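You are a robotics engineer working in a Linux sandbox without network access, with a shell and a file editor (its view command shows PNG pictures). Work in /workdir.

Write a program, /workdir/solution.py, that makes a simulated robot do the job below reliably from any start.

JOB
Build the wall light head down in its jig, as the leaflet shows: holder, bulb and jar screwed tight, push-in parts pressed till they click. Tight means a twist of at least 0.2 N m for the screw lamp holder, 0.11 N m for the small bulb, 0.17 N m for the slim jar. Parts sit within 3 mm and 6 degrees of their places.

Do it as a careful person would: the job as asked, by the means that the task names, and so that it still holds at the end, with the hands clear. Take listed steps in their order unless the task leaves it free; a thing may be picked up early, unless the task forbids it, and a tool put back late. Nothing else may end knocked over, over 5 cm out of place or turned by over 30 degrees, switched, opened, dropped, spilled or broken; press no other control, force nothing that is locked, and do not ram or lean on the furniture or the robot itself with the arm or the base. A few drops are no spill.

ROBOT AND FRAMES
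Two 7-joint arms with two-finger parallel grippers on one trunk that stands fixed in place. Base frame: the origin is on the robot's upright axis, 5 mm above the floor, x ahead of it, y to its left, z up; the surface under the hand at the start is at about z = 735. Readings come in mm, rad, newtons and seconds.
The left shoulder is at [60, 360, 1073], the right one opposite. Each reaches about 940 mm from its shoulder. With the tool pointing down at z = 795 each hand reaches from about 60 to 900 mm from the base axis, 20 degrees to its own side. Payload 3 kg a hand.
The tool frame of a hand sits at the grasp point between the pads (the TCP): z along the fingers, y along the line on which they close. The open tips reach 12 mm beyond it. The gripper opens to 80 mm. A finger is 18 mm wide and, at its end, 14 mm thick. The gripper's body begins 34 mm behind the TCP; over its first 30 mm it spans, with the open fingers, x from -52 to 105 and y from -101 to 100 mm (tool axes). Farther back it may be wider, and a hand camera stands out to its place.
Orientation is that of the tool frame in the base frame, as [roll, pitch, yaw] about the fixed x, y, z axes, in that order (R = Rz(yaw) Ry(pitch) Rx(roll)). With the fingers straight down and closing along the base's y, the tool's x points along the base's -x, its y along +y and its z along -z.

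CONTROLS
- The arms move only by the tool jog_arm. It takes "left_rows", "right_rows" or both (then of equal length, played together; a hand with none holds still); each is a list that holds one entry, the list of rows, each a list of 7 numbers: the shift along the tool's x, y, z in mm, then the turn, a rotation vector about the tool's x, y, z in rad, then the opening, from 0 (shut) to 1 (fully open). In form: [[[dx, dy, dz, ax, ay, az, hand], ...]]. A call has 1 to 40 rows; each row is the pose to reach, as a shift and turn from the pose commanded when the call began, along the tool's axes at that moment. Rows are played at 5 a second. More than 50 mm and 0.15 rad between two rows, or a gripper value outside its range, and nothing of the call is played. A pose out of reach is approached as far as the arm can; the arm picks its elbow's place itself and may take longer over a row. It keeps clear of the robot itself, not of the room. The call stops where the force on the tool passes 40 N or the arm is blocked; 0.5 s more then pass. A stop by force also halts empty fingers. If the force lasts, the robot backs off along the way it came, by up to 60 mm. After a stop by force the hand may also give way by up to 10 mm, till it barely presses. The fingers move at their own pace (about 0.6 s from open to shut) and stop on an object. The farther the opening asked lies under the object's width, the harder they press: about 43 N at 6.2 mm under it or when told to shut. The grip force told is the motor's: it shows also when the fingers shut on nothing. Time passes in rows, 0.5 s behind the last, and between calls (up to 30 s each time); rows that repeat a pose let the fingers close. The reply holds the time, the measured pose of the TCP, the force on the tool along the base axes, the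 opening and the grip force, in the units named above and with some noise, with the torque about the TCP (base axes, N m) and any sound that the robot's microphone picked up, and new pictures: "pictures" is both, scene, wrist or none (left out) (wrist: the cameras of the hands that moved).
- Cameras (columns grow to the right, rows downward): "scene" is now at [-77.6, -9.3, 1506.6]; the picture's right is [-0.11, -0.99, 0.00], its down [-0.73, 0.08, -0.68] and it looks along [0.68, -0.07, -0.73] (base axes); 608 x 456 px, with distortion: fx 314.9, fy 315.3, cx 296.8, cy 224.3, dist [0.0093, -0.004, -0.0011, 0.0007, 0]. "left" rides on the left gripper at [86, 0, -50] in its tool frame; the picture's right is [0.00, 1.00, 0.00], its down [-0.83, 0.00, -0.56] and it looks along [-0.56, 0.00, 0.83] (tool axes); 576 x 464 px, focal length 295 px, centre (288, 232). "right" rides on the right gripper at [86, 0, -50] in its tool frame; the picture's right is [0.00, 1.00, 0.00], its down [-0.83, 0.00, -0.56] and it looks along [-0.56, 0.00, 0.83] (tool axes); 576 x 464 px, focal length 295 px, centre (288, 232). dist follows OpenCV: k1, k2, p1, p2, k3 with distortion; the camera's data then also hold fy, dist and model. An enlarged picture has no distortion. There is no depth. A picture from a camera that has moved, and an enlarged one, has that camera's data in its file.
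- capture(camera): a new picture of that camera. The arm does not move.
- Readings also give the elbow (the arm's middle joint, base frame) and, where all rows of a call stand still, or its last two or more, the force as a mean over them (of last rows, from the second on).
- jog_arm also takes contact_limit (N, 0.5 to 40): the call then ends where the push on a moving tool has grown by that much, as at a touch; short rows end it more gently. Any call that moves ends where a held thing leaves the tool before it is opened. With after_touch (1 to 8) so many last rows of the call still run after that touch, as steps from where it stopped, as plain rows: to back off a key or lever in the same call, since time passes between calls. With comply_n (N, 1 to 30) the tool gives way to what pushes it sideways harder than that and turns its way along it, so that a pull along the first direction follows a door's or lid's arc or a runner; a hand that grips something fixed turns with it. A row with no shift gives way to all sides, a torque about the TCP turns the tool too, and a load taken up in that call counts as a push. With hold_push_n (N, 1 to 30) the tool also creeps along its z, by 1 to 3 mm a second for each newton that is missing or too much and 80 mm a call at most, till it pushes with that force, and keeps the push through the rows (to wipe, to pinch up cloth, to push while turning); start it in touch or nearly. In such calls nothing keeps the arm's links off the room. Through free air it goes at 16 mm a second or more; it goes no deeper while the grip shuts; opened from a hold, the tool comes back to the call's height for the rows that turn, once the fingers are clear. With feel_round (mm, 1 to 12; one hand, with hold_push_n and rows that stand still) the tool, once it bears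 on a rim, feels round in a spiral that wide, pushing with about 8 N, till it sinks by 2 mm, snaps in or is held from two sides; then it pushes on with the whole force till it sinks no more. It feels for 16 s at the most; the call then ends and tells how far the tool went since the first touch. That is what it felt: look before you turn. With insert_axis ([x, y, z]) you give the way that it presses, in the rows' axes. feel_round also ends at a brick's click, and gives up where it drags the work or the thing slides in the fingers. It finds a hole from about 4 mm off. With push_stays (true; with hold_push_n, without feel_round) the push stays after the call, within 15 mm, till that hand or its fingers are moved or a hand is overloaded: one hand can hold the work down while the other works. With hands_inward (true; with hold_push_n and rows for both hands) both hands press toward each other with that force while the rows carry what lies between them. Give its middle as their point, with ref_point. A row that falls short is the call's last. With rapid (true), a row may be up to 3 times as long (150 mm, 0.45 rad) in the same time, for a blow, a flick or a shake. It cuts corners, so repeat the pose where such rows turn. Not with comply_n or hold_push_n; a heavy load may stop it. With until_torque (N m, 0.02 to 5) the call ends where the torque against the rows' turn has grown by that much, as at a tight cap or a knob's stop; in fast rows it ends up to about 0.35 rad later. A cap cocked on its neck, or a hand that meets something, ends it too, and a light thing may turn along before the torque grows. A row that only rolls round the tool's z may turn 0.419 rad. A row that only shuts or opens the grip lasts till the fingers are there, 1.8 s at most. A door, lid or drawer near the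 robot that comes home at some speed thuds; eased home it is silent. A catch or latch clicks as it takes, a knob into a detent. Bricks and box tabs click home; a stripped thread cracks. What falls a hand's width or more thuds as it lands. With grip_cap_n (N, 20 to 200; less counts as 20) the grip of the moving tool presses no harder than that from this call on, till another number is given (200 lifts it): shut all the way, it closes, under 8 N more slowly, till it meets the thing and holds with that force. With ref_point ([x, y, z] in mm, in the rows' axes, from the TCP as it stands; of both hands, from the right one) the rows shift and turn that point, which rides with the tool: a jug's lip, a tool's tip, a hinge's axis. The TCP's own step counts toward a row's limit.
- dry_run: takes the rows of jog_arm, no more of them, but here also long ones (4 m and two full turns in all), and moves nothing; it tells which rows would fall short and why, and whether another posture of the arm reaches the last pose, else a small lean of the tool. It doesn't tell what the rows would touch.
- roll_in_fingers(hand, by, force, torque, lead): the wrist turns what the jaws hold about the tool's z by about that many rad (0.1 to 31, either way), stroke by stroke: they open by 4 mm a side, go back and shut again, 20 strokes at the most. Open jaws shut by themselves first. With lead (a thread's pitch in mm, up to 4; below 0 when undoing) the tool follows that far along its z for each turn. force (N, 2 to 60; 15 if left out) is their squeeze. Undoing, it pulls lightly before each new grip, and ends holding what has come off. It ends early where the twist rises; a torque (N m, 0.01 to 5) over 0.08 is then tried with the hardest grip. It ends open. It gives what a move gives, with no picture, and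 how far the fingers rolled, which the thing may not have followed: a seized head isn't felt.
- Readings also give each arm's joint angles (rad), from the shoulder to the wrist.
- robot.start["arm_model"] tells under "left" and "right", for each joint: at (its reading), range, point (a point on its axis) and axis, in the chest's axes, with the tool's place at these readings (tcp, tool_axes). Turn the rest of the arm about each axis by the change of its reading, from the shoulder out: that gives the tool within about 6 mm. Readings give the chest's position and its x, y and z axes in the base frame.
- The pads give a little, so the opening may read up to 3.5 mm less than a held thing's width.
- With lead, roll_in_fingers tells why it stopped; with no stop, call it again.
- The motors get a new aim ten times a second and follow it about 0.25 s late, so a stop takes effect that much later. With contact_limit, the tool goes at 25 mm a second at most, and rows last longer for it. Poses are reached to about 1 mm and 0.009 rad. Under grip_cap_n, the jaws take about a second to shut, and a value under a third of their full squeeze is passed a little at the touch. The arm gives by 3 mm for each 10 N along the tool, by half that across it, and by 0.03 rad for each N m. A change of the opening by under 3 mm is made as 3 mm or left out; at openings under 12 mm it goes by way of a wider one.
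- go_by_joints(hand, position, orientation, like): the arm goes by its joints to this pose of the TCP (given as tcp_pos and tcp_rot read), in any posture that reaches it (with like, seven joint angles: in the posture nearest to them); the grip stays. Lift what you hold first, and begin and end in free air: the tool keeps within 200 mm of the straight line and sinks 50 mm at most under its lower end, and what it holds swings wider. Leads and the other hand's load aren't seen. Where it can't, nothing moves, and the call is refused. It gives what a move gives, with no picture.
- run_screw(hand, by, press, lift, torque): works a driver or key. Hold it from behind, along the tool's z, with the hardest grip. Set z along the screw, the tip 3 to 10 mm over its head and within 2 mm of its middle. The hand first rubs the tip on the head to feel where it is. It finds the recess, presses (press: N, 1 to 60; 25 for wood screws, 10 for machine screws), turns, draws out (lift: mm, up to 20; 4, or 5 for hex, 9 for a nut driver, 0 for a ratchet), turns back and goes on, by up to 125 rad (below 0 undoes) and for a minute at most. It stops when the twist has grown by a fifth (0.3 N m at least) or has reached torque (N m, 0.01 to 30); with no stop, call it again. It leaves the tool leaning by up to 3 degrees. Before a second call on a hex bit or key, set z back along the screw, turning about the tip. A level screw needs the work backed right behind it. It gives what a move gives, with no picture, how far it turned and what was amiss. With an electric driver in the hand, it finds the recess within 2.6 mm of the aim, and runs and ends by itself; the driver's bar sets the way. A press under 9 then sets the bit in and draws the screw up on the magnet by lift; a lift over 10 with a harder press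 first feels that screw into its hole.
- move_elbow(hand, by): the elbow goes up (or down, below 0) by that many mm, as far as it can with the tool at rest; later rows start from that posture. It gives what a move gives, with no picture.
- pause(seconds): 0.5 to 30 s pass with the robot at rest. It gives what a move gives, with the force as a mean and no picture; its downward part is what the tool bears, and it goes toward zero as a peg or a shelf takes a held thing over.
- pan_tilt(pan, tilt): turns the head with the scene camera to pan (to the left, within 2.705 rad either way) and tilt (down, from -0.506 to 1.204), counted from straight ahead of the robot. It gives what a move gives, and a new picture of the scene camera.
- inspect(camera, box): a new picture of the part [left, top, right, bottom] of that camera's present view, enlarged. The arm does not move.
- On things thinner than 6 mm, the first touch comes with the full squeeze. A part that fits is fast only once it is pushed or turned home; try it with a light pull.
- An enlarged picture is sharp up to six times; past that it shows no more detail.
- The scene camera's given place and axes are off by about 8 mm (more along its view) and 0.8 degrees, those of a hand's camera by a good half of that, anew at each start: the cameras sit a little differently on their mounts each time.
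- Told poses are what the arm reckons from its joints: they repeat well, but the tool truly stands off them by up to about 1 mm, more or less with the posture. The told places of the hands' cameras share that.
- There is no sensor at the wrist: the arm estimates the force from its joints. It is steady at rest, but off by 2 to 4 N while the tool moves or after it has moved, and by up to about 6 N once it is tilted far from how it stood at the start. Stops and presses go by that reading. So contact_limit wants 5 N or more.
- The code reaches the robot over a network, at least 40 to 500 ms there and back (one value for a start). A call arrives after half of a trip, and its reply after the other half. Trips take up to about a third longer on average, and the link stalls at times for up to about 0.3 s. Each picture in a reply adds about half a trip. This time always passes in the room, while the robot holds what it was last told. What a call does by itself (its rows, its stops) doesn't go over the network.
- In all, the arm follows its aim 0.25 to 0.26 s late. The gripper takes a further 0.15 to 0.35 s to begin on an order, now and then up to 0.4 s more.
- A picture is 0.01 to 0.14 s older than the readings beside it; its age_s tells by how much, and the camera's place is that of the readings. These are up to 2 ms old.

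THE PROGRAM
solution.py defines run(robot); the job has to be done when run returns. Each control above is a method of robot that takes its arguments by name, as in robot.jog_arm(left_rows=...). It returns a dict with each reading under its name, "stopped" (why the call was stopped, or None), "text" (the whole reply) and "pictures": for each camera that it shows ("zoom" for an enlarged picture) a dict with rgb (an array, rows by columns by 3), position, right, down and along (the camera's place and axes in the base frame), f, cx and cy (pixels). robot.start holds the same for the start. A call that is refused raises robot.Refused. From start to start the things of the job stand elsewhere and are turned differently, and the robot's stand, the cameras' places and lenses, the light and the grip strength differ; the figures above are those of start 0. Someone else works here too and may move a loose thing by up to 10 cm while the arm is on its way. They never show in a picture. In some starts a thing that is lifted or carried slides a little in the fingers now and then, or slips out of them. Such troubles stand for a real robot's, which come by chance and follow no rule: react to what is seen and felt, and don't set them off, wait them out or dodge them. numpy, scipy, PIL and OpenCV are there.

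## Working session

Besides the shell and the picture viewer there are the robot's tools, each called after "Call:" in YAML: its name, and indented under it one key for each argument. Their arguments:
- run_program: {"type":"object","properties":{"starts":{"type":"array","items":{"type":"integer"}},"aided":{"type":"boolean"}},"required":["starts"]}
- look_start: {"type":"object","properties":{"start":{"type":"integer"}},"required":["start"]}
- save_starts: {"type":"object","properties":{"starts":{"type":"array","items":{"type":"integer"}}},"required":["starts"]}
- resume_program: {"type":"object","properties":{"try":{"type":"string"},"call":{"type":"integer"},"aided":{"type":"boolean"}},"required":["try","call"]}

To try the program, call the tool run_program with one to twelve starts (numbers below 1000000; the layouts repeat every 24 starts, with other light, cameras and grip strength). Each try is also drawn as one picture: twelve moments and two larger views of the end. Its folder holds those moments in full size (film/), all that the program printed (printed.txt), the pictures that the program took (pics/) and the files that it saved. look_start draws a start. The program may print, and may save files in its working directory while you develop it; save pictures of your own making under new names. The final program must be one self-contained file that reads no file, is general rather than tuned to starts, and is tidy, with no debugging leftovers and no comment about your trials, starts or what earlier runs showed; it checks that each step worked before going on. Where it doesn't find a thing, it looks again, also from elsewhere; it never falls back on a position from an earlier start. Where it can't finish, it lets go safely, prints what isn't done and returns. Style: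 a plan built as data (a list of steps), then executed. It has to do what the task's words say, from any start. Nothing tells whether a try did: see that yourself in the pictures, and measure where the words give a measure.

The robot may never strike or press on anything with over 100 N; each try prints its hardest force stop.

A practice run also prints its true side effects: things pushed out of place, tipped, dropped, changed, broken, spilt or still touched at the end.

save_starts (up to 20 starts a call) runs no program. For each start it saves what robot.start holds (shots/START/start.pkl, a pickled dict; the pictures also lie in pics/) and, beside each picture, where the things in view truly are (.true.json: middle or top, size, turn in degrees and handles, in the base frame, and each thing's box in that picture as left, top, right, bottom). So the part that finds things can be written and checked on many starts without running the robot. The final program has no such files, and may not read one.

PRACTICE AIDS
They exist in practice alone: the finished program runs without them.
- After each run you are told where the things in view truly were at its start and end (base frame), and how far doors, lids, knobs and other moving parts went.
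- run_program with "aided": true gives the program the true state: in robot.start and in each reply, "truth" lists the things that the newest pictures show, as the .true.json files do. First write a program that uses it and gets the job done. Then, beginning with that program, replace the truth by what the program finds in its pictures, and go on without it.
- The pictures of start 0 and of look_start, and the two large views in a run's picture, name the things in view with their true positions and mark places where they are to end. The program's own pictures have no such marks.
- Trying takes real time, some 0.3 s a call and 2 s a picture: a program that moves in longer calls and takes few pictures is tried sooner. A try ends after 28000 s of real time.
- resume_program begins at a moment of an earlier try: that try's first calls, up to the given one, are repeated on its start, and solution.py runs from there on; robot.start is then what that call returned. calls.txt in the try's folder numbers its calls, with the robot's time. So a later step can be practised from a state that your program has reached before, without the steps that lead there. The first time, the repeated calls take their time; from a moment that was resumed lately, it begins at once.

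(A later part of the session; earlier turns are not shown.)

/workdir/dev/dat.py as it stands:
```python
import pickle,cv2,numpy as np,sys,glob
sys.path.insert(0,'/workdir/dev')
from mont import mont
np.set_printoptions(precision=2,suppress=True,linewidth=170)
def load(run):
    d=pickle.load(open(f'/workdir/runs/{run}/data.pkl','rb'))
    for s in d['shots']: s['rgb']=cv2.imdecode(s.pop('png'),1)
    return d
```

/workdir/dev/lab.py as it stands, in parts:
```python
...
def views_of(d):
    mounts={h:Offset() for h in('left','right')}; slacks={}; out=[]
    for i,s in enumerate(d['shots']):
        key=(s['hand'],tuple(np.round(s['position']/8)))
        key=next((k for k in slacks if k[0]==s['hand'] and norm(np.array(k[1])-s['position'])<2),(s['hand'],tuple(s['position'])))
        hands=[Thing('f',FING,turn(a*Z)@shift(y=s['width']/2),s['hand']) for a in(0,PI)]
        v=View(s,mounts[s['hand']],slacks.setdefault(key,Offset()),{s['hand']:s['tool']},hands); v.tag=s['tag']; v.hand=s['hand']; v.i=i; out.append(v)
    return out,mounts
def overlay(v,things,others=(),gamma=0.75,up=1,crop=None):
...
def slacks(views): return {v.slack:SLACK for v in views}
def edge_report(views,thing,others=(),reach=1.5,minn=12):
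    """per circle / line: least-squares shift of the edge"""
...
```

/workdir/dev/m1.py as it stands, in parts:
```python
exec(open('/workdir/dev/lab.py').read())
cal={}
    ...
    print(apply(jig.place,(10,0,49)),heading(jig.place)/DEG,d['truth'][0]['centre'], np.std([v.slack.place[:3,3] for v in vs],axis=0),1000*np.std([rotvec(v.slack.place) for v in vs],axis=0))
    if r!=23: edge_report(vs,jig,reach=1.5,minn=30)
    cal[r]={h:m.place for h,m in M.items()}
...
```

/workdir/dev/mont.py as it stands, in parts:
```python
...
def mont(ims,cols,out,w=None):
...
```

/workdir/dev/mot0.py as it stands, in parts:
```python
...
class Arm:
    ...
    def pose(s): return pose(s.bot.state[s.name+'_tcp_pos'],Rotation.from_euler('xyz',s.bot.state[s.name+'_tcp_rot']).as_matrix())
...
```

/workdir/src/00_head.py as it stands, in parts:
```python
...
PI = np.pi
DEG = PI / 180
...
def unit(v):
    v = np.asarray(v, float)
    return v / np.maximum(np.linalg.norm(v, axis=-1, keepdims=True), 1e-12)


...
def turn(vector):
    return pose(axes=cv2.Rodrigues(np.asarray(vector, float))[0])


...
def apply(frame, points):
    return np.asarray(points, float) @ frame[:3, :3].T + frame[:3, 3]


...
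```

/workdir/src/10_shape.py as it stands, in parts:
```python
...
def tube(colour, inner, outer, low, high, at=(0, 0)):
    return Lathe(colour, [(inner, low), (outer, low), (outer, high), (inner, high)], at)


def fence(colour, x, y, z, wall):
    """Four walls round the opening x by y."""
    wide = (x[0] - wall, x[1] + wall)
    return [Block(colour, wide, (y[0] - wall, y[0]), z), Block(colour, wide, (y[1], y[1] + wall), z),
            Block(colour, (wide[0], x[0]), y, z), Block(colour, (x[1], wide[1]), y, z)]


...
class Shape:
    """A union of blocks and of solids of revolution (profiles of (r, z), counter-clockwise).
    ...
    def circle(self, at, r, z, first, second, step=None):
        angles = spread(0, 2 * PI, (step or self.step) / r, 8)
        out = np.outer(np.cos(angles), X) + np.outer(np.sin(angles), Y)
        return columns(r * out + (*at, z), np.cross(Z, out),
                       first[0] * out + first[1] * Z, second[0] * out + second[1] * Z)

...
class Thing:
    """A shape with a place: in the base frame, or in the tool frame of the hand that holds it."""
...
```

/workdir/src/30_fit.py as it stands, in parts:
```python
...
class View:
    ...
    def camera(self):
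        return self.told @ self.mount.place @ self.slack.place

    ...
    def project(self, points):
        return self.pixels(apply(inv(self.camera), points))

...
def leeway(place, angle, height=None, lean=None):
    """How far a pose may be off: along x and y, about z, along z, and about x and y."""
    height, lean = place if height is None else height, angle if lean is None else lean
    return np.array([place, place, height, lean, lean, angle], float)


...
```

View /workdir/v/a.png

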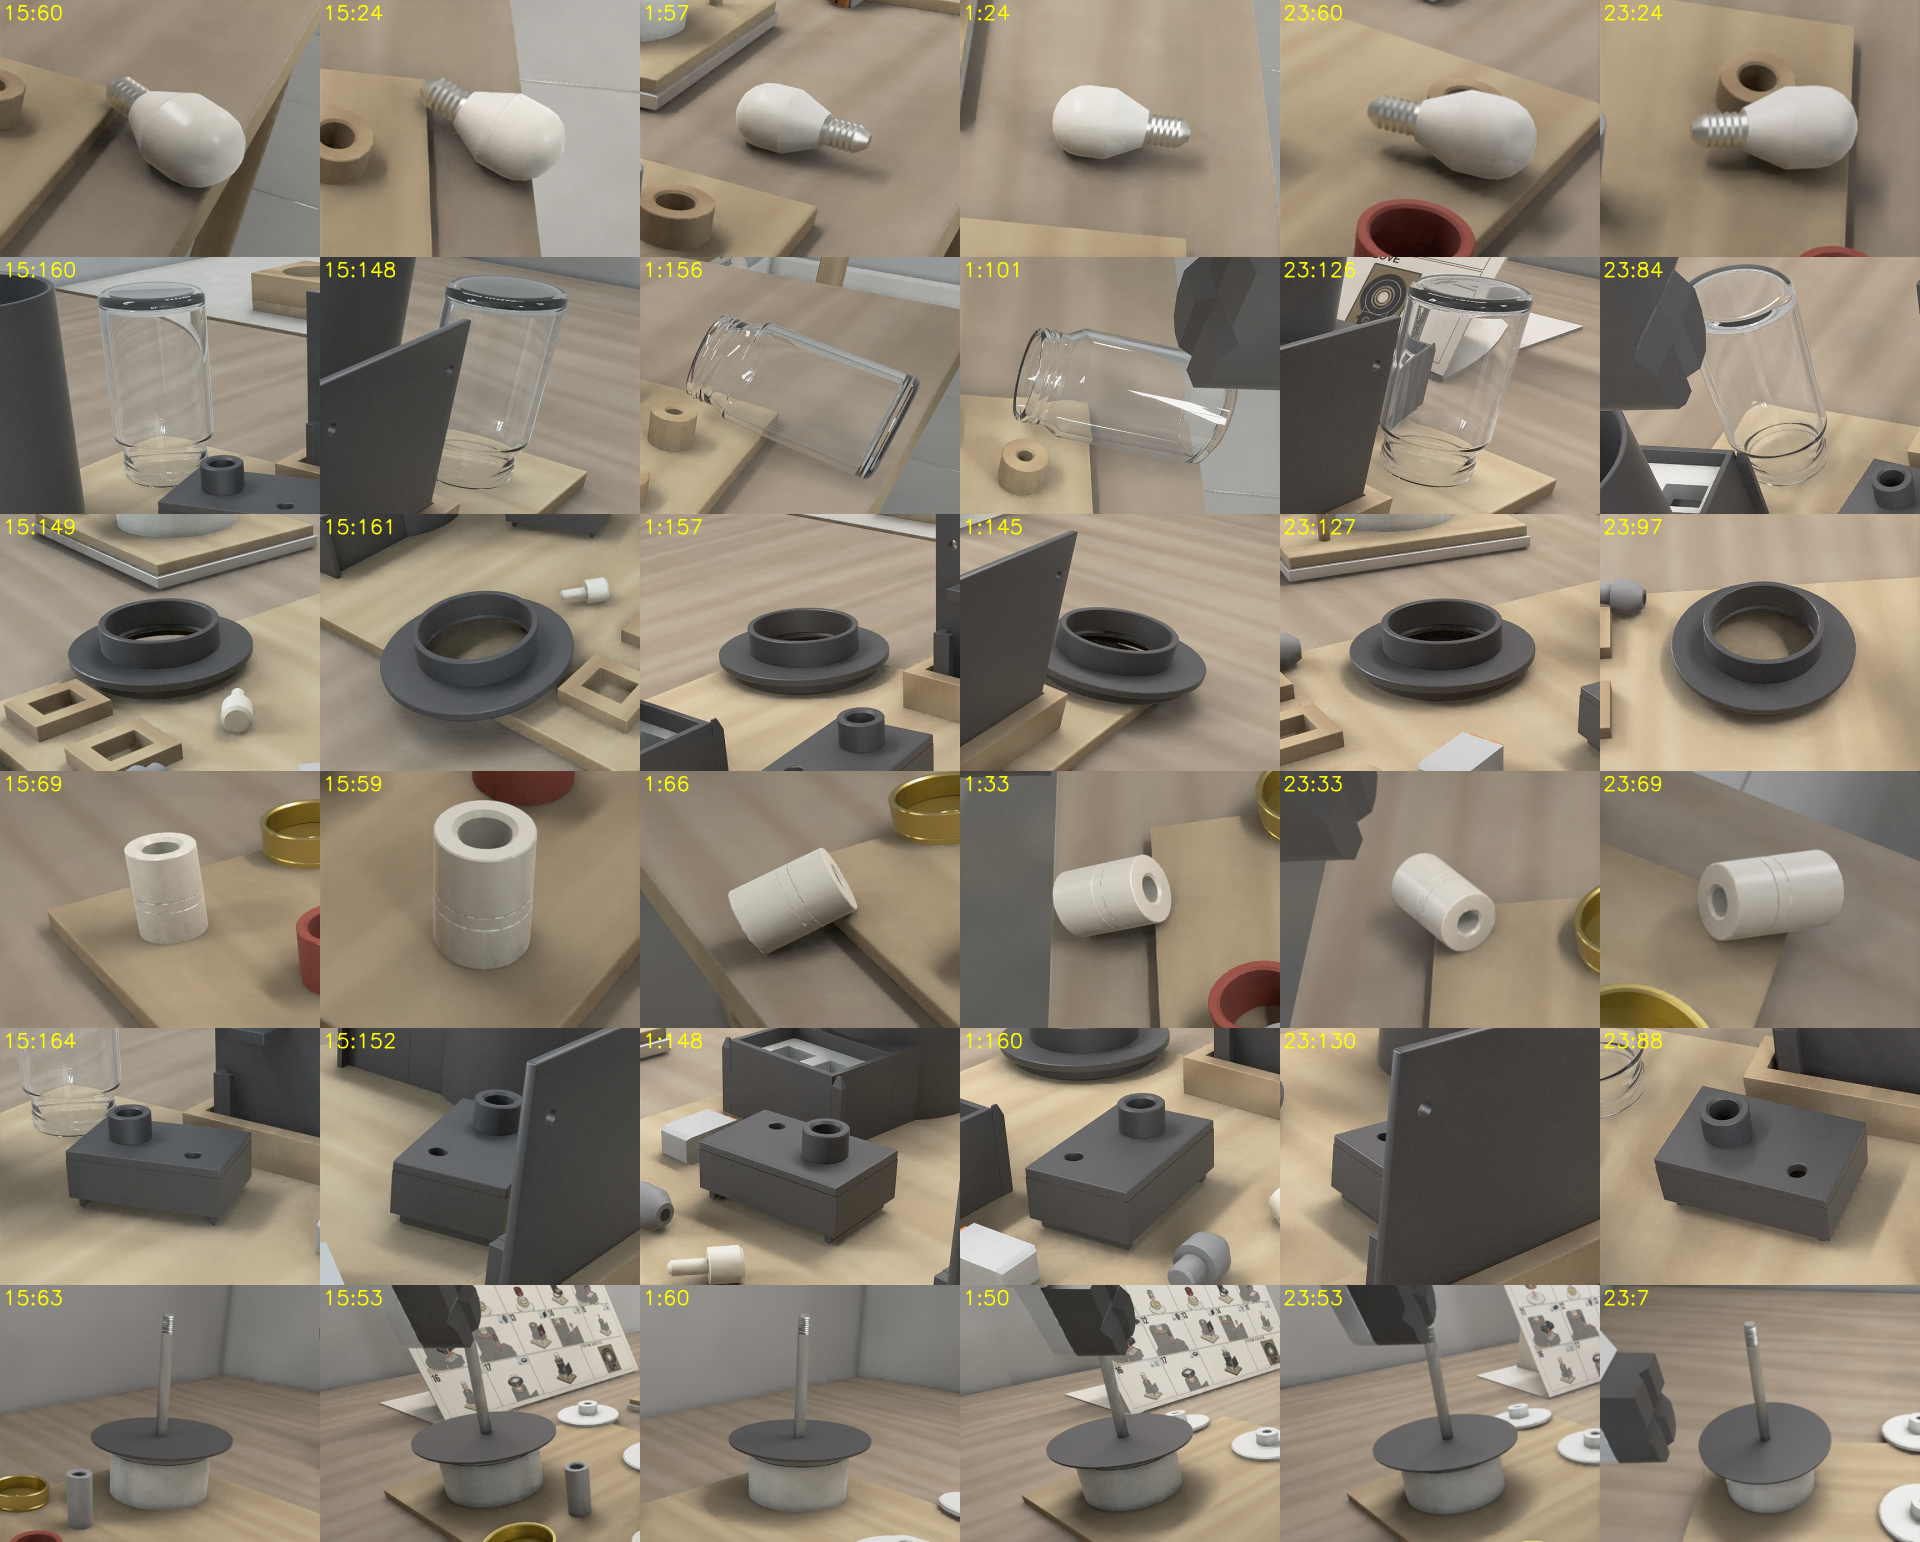

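```bash
cd /workdir; cat > src/20_parts.py <<'E'


# ---------------------------------------------------------------- the kit, each part as it stands in the jig

POST = [(0, 18), (4, 18), (4, 96), (2, 98), (0, 98)]
JIG = Shape(Block(STEEL, (-80, 100), (-70, 70), (2.3, 10)), Block(WOOD, (-78, 98), (-68, 68), (10, 18)),
            tube(WHITE, 42.3, 44.4, 18, 58), *fence(WOOD, (-7, 7), (-7, 7), (18, 36), 9.2),
            Lathe(WOOD, POST, (66.8, 39.8)), Lathe(WOOD, POST, (66.8, -39.8)), step=4)

SHAPES = {
    "hood": Shape(Lathe(BLACK, [(0, 16), (8, 16), (62, 50), (62, 52), (0, 52)]), tube(STEEL, 0, 5, 52, 150),
                  Block(BLACK, (-6, 6), (-6, 6), (0, 16)), step=3),
    "disc": Shape(Lathe(WHITE, [(5.7, 0), (42, 0), (42, 6), (13, 6), (13, 20), (5.7, 20)])),
    "spacer": Shape(tube(GREY, 5.7, 10, 0, 44), step=1.5),
    "lid": Shape(Lathe(BRASS, [(6, 0), (26, 0), (26, 15), (23, 15), (23, 3), (6, 3)])),
    "holder": Shape(Lathe(WHITE, [(5.2, 0), (13.5, 0), (13.5, 37), (7.2, 37), (7.2, 17), (0, 17), (0, 14), (5.2, 14)]), step=1.5),
    "sleeve": Shape(tube(RED, 14.5, 18, 0, 22)),
    "pipe": Shape(tube(BLACK, 42.5, 45, 0, 110), *fence(BLACK, (48, 86), (-32, 32), (0, 36), 3),
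                  Block(BLACK, (89, 92), (-39, 39), (0, 36)), Block(BLACK, (30, 45), (-35, -32), (0, 36)),
                  Block(BLACK, (30, 45), (32, 35), (0, 36)),
                  *fence(WHITE, (59.5, 74.5), (3.5, 24.5), (3, 30), 3.5), *fence(WHITE, (59.5, 74.5), (-24.5, -3.5), (3, 30), 3.5), step=3),
    "connector": Shape(Block(GREY, (-7, 7), (-10, 10), (0, 31)), Block(ORANGE, (-5, 5), (1, 8), (31, 34)),
                       Block(ORANGE, (-5, 5), (-8, -1), (31, 34)), step=1.2),
    "cover": Shape(Block(BLACK, (-22, 22), (-35, 35), (6, 29)), tube(BLACK, 6.3, 10, 29, 40, (0, -14)), marks=[(10, 19, 29, 3.5)]),
    "grommet": Shape(Lathe(GREY, [(0, 0), (6, 0), (6, 10), (10, 10), (10, 21), (5, 28), (0, 28)]), step=1),
    "plate": Shape(Block(BLACK, (8, 12), (-50, 50), (0, 100)), Block(BLACK, (-12, 8), (9, 29), (60, 64)), step=3),
    "pin": Shape(Lathe(WHITE, [(0, 0), (3, 0), (3, 16), (7, 16), (7, 30), (0, 30)]), step=1),
    "bulb": Shape(Lathe(STEEL, [(0, 0), (3.5, 0), (6.5, 5), (6.5, 20), (0, 20)]),
                  Lathe(WHITE, [(0, 20), (8, 20), (15.5, 37), (15.5, 47), (14.3, 52.5), (11, 57.5), (6, 61), (0, 62)]), step=1.5),
    "jar": Shape(Lathe(GLASS, [(0, 0), (21, 0), (21, 14), (26, 18), (26, 93), (24, 95), (0, 95)])),
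    "collar": Shape(Lathe(BLACK, [(38, 0), (41.5, 0), (41.5, 7), (47, 7), (47, 10), (31, 10), (31, 25), (27.5, 25), (27.5, 7), (38, 7)])),
}
E
sed -i 's/^ims=\[\]/raise SystemExit/; s/if r!=23/if 0/' dev/m1.py; python3 dev/m1.py
cat >> dev/lab.py <<'E'
LONG={'hood':'cone hood','disc':'centring disc','spacer':'spacer tube','lid':'drilled lid','holder':'screw lamp holder','sleeve':'sealing sleeve','pipe':'bracket pipe','connector':'lever connector','cover':'bracket cover','plate':'wall plate','bulb':'small bulb','jar':'slim jar','collar':'trim collar','jig':'lamp jig'}
def calibrated(r):
    d=load(f'009_start{r}'); V,M=views_of(d); cal=pickle.load(open('/workdir/dev/cal.pkl','rb'))
    for h in M: M[h].place=cal[r][h]
    return d,V
def fit_truth(name,t,vs):
    sh=SHAPES[name]; best=None
    for a in ([0] if t['tilt']<1 else np.arange(4)*PI/2):
      for roll in ([0,PI/2] if name=='connector' and t['tilt'] else [0]):
        R=turn((t['yaw']*DEG+a)*Z)@turn(t['tilt']*DEG*X)@turn((roll-a)*Z)
        th=Thing(name,sh,pose(t['centre'],R)@pose(-sh.middle))
        s=fit(vs,[th],{th:leeway(3,0.1,1,0.1 if t['tilt'] else 1e-4)},reaches=(4,3,2,1.5))[0]
        if best is None or s>best[0]: best=(s,th)
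    th=best[1]
    s=fit(vs,[th],{th:leeway(3,0.1,1,0.1 if t['tilt'] else 1e-4),**slacks(vs)},reaches=(1.5,1,0.7))[0]
    return s,th
E
cat > dev/m2.py <<'E'
exec(open('/workdir/dev/lab.py').read())
r=int(sys.argv[1]); d,V=calibrated(r); ims=[]; n=int(os.environ.get('N',3)); C=int(os.environ.get('C',320))
for name in sys.argv[2:]:
    i,t=[(i,t) for i,t in enumerate(d['truth']) if t['name']==LONG[name]][-1]
    vs=[v for v in V if v.tag==t['name']+str(i)]
    for v in vs: v.slack.place=np.eye(4)
    s,th=fit_truth(name,t,vs); print('==',round(s,2),th.middle-t['centre'],end=' ')
    edge_report(vs,th,minn=25,reach=2)
    vs.sort(key=lambda v:abs(unit(th.middle-v.camera[:3,3])@th.place[:3,2]))
    ims+=[overlay(vs[k],[th],crop=C) for k in np.linspace(0,len(vs)-1,n).astype(int)]
mont(ims,1920//C,'v/a.png')
E
python3 dev/m2.py 15 hood disc spacer lid holder sleeve collar bulb jar cover
```

```text
[np.float64(0.7990342383175545)]
[ 1.06 -1.36  4.82] [-0.19 -0.08  0.16]
[-0.18  2.4  -7.93] [-0.12  0.21 -0.17]
[568.75 -38.98 796.35] -87.87539306225287 [569.0, -39.0, 796.0] [0.1  0.12 0.09] [0.4  0.31 0.16]
[np.float64(0.7852898887758752)]
[ 0.59 -4.19  0.52] [-0.07  0.24 -0.57]
[-1.83 -0.32  1.38] [-0.27  0.39 -0.06]
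[620.5  -11.61 787.  ] 93.65521430083076 [621.0, -12.0, 787.0] [0.1  0.09 0.09] [0.26 0.35 0.11]
[np.float64(0.7489965950669545)]
[ 3.4  -1.6  -0.55] [-0.28  0.    0.25]
[-0.27 -1.23  1.17] [-0.27  0.36  0.06]
[548.62 -83.17 797.62] 166.99219050196155 [549.0, -83.0, 798.0] [0.11 0.09 0.05] [0.24 0.33 0.11]
== 0.77 [-0.18  1.12  0.33] hood rim@0,0 r5 z150 n33: -0.96 0.25 e0.08 | rim@0,0 r5 z52 n34: -0.38 -0.03 e0.11 | rim@0,0 r62 z50 n308: 0.01 -0.02 e0.06 | rim@0,0 r62 z52 n582: -0.02 0.03 e0.05 | side@0,0 r5 z52 n408: -0.11 0.00 e0.11 | side@0,0 r8 z16 n59: -1.25 0.00 e0.47
== 0.63 [-0.    0.47 -0.42] disc rim@0,0 r13 z20 n101: -0.19 0.52 e0.11 | rim@0,0 r42 z0 n441: -0.63 -0.15 e0.37 | rim@0,0 r42 z6 n601: -0.23 -0.19 e0.07 | rim@0,0 r5.7 z20 n71: -0.29 0.09 e0.05 | side@0,0 r13 z6 n88: -0.04 0.00 e0.08 | side@0,0 r42 z0 n42: -0.14 0.00 e0.08
== 0.77 [-0.13  0.59  0.04] spacer rim@0,0 r10 z0 n150: -0.07 0.16 e0.09 | rim@0,0 r10 z44 n176: -0.15 0.07 e0.05 | rim@0,0 r5.7 z44 n92: -0.09 -0.41 e0.09 | side@0,0 r10 z0 n394: -0.03 0.00 e0.08
== 0.59 [-0.92  0.51  0.23] lid rim@0,0 r23 z15 n264: -0.03 -0.49 e0.28 | rim@0,0 r26 z0 n285: -0.06 0.40 e0.12 | rim@0,0 r26 z15 n360: -0.08 0.05 e0.11 | rim@0,0 r6 z0 n60: 0.33 0.18 e0.38 | rim@0,0 r6 z3 n62: 0.14 0.12 e0.10 | side@0,0 r26 z0 n124: -0.15 0.00 e0.20
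== 0.8 [-0.2   0.36  0.55] holder rim@0,0 r13.5 z0 n188: -0.03 0.46 e0.06 | rim@0,0 r13.5 z37 n208: -0.03 0.00 e0.04 | rim@0,0 r7.2 z37 n101: 0.06 -0.99 e0.08 | side@0,0 r13.5 z0 n350: 0.10 0.00 e0.04
== 0.84 [-0.3  -0.    0.09] sleeve rim@0,0 r14.5 z0 n90: -0.28 0.67 e0.08 | rim@0,0 r14.5 z22 n140: -0.24 -0.33 e0.11 | rim@0,0 r18 z0 n161: -0.02 0.26 e0.04 | rim@0,0 r18 z22 n238: -0.05 -0.11 e0.05 | side@0,0 r18 z0 n132: 0.01 0.00 e0.02
== 0.55 [-0.49  0.06  1.31] collar rim@0,0 r27.5 z25 n309: -0.14 -0.45 e0.19 | rim@0,0 r27.5 z7 n299: -0.29 0.64 e0.13 | rim@0,0 r31 z25 n419: -1.09 -0.37 e0.23 | rim@0,0 r41.5 z0 n114: -0.08 0.16 e0.13 | rim@0,0 r47 z10 n570: 0.00 0.11 e0.05 | rim@0,0 r47 z7 n492: -0.03 -0.23 e0.10 | side@0,0 r31 z10 n126: -0.78 0.00 e0.17 | side@0,0 r47 z7 n32: 0.03 0.00 e0.03
== 0.45 [-0.49  0.03  0.91] bulb rim@0,0 r11 z57.5 n35: 0.11 0.19 e0.15 | rim@0,0 r3.5 z0 n31: -0.83 -0.43 e0.18 | rim@0,0 r6 z61 n48: 0.07 0.08 e0.10 | rim@0,0 r6.5 z20 n26: 0.70 -0.22 e0.10 | rim@0,0 r8 z20 n63: 0.11 -0.18 e0.08 | side@0,0 r11 z57.5 n56: 0.65 0.00 e0.13 | side@0,0 r14.3 z52.5 n56: 0.56 0.00 e0.13 | side@0,0 r15.5 z37 n98: 0.08 0.00 e0.05 | side@0,0 r15.5 z47 n56: 0.32 0.00 e0.08 | side@0,0 r3.5 z0 n43: 0.29 0.00 e0.23 | side@0,0 r6.5 z5 n108: 0.15 0.00 e0.16 | side@0,0 r8 z20 n168: 0.45 0.00 e0.10
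== 0.47 [ 0.84  0.65 -0.3 ] jar rim@0,0 r21 z0 n193: 0.22 0.51 e0.26 | rim@0,0 r24 z95 n102: 0.01 -0.07 e0.05 | rim@0,0 r26 z18 n169: -1.07 -0.61 e0.63 | rim@0,0 r26 z93 n110: -0.15 0.02 e0.13 | side@0,0 r21 z0 n79: 0.25 0.00 e0.86 | side@0,0 r26 z18 n468: -0.06 0.00 e0.23
== 0.57 [-0.25 -0.23  2.76] cover line *,-35,29 n132: 0.00 -0.17 -0.80 e0.16 | line *,35,29 n64: 0.00 -0.00 -0.10 e0.02 | line *,35,6 n98: 0.00 -0.06 0.01 e0.05 | line -22,*,29 n162: -0.30 0.00 -0.59 e0.05 | line -22,*,6 n58: -0.22 0.00 0.23 e0.09 | line -22,35,* n48: -0.24 0.14 0.00 e0.12 | line 22,*,29 n105: 0.06 0.00 -0.12 e0.02 | line 22,*,6 n170: 0.19 0.00 0.20 e0.17 | line 22,-35,* n59: 0.13 -0.05 0.00 e0.09 | line 22,35,* n36: 0.52 -0.02 0.00 e0.24 | mark n76: -0.00 0.00 1.04 0.07 e0.23 | rim@0,-14 r10 z29 n109: -0.61 -0.46 e0.21 | rim@0,-14 r10 z40 n126: -0.70 0.32 e0.17 | rim@0,-14 r6.3 z29 n29: 1.19 -0.99 e1.00 | rim@0,-14 r6.3 z40 n78: -0.21 0.18 e0.15 | side@0,-14 r10 z29 n84: -0.51 0.00 e0.21
```

View /workdir/v/a.png

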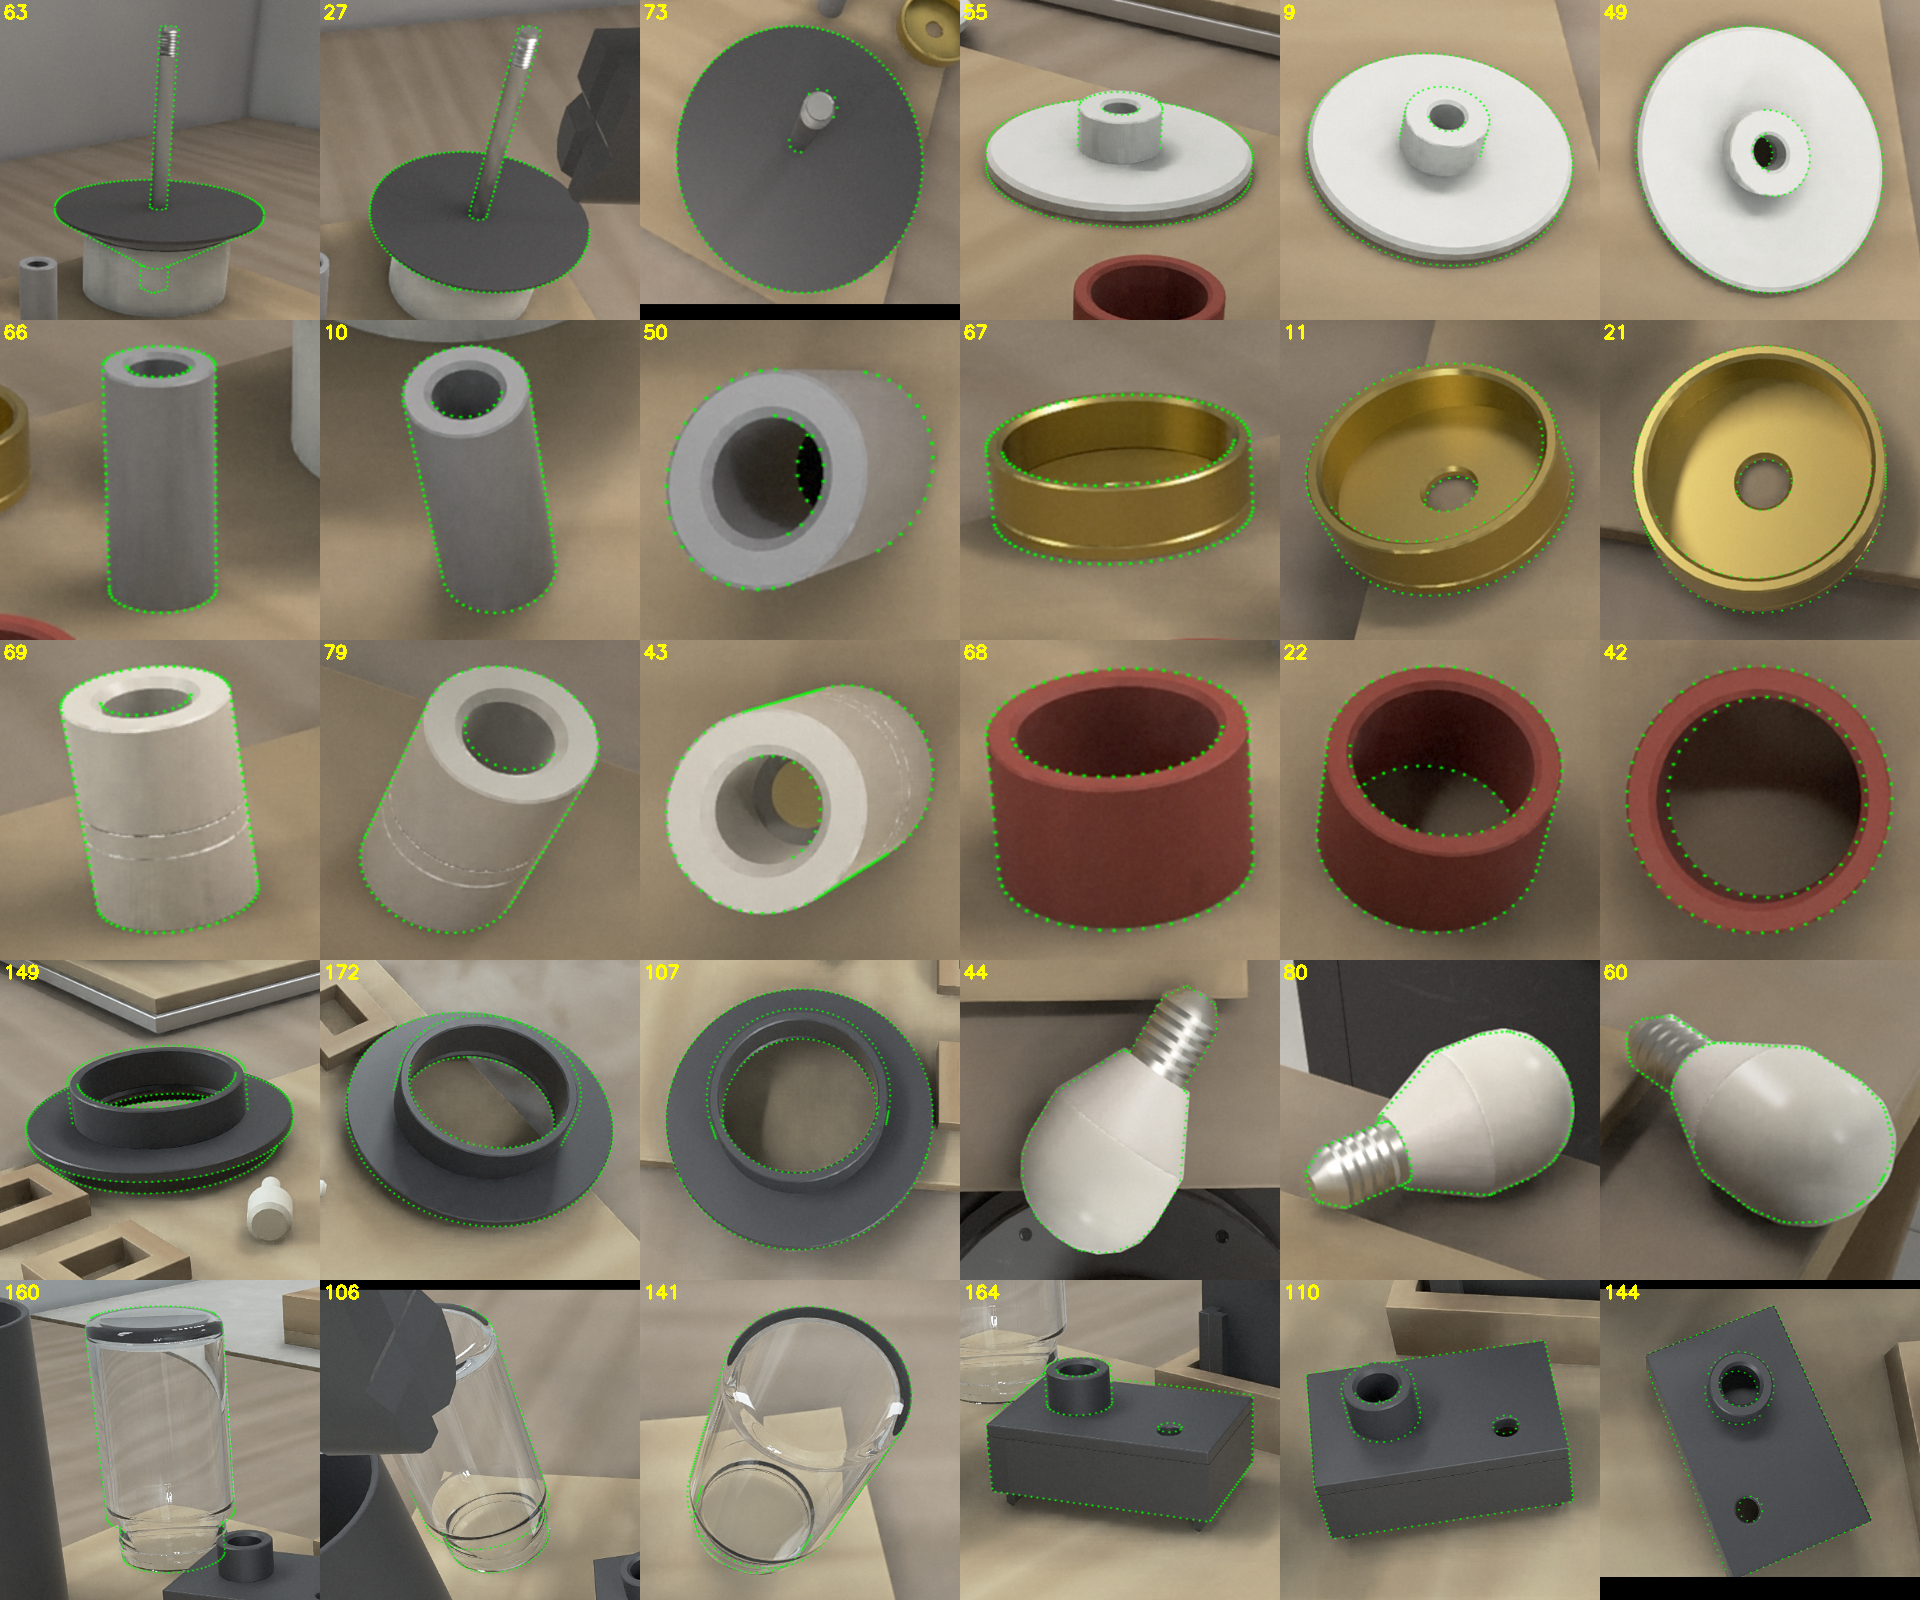

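```bash
cd /workdir; cat >> dev/lab.py <<'E'
def rectify(v,place,o,ax,ay,rx,ry,scale,tick=10,gamma=0.6):
    xs=np.arange(rx[0],rx[1],1/scale); ys=np.arange(ry[1],ry[0],-1/scale)
    P=np.array(o,float)+xs[None,:,None]*np.array(ax)+ys[:,None,None]*np.array(ay)
    im=cv2.remap(v.rgb[...,::-1],v.project(apply(place,P)).astype('f4'),None,cv2.INTER_CUBIC)
    im=np.ascontiguousarray((255*(im/255)**gamma).astype('uint8'))
    for x in np.arange(np.ceil(rx[0]/tick)*tick,rx[1],tick):
        u=int(round((x-rx[0])*scale)); cv2.putText(im,f'{x:g}',(u-8,12),0,0.4,(0,255,255),1)
        for y in np.arange(np.ceil(ry[0]/tick)*tick,ry[1],tick):
            w=int(round((ry[1]-y)*scale)); cv2.circle(im,(u,w),1,(0,0,255),-1); cv2.putText(im,f'{y:g}',(0,w+4),0,0.4,(0,255,255),1)
    return im
E
cat > dev/m3.py <<'E'
exec(open('/workdir/dev/lab.py').read())
def get(r,name):
    d,V=calibrated(r)
    i,t=[(i,t) for i,t in enumerate(d['truth']) if t['name']==LONG[name]][0]
    vs=[v for v in V if v.tag==t['name']+str(i)]
    s,th=fit_truth(name,t,vs); print(name,s,th.middle-t['centre']); return V,th,vs
V,p,vs=get(1,'pipe'); ims=[]
ims.append(rectify(V[135],p.place,(0,0,36),Y,-X,(-45,45),(-100,-30),7))
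ims.append(rectify(V[142],p.place,(92,0,0),Y,Z,(-45,45),(-10,60),7))
V,p,vs=get(15,'pipe')
ims.append(rectify(V[146],p.place,(0,35,0),X,Z,(15,105),(-10,60),7))
V,p,vs=get(1,'plate')
ims.append(rectify(V[155],p.place,(8,0,0),Y,Z,(-63,63),(5,103),5))
ims.append(rectify(V[124],p.place,(0,0,40),Y,X,(-55,55),(-40,40),5.7))
ims.append(rectify(V[167],p.place,(0,0,64),Y,X,(-55,55),(-40,40),5.7))
mont(ims,3,'v/a.png')
E
python3 dev/m3.py
```

```text
pipe 0.44583709623982015 [0.08 0.2  0.94]
pipe 0.5247358259822291 [ 0.02  0.41 -0.21]
plate 0.4886391616461771 [ 0.11 -0.7   0.18]
```

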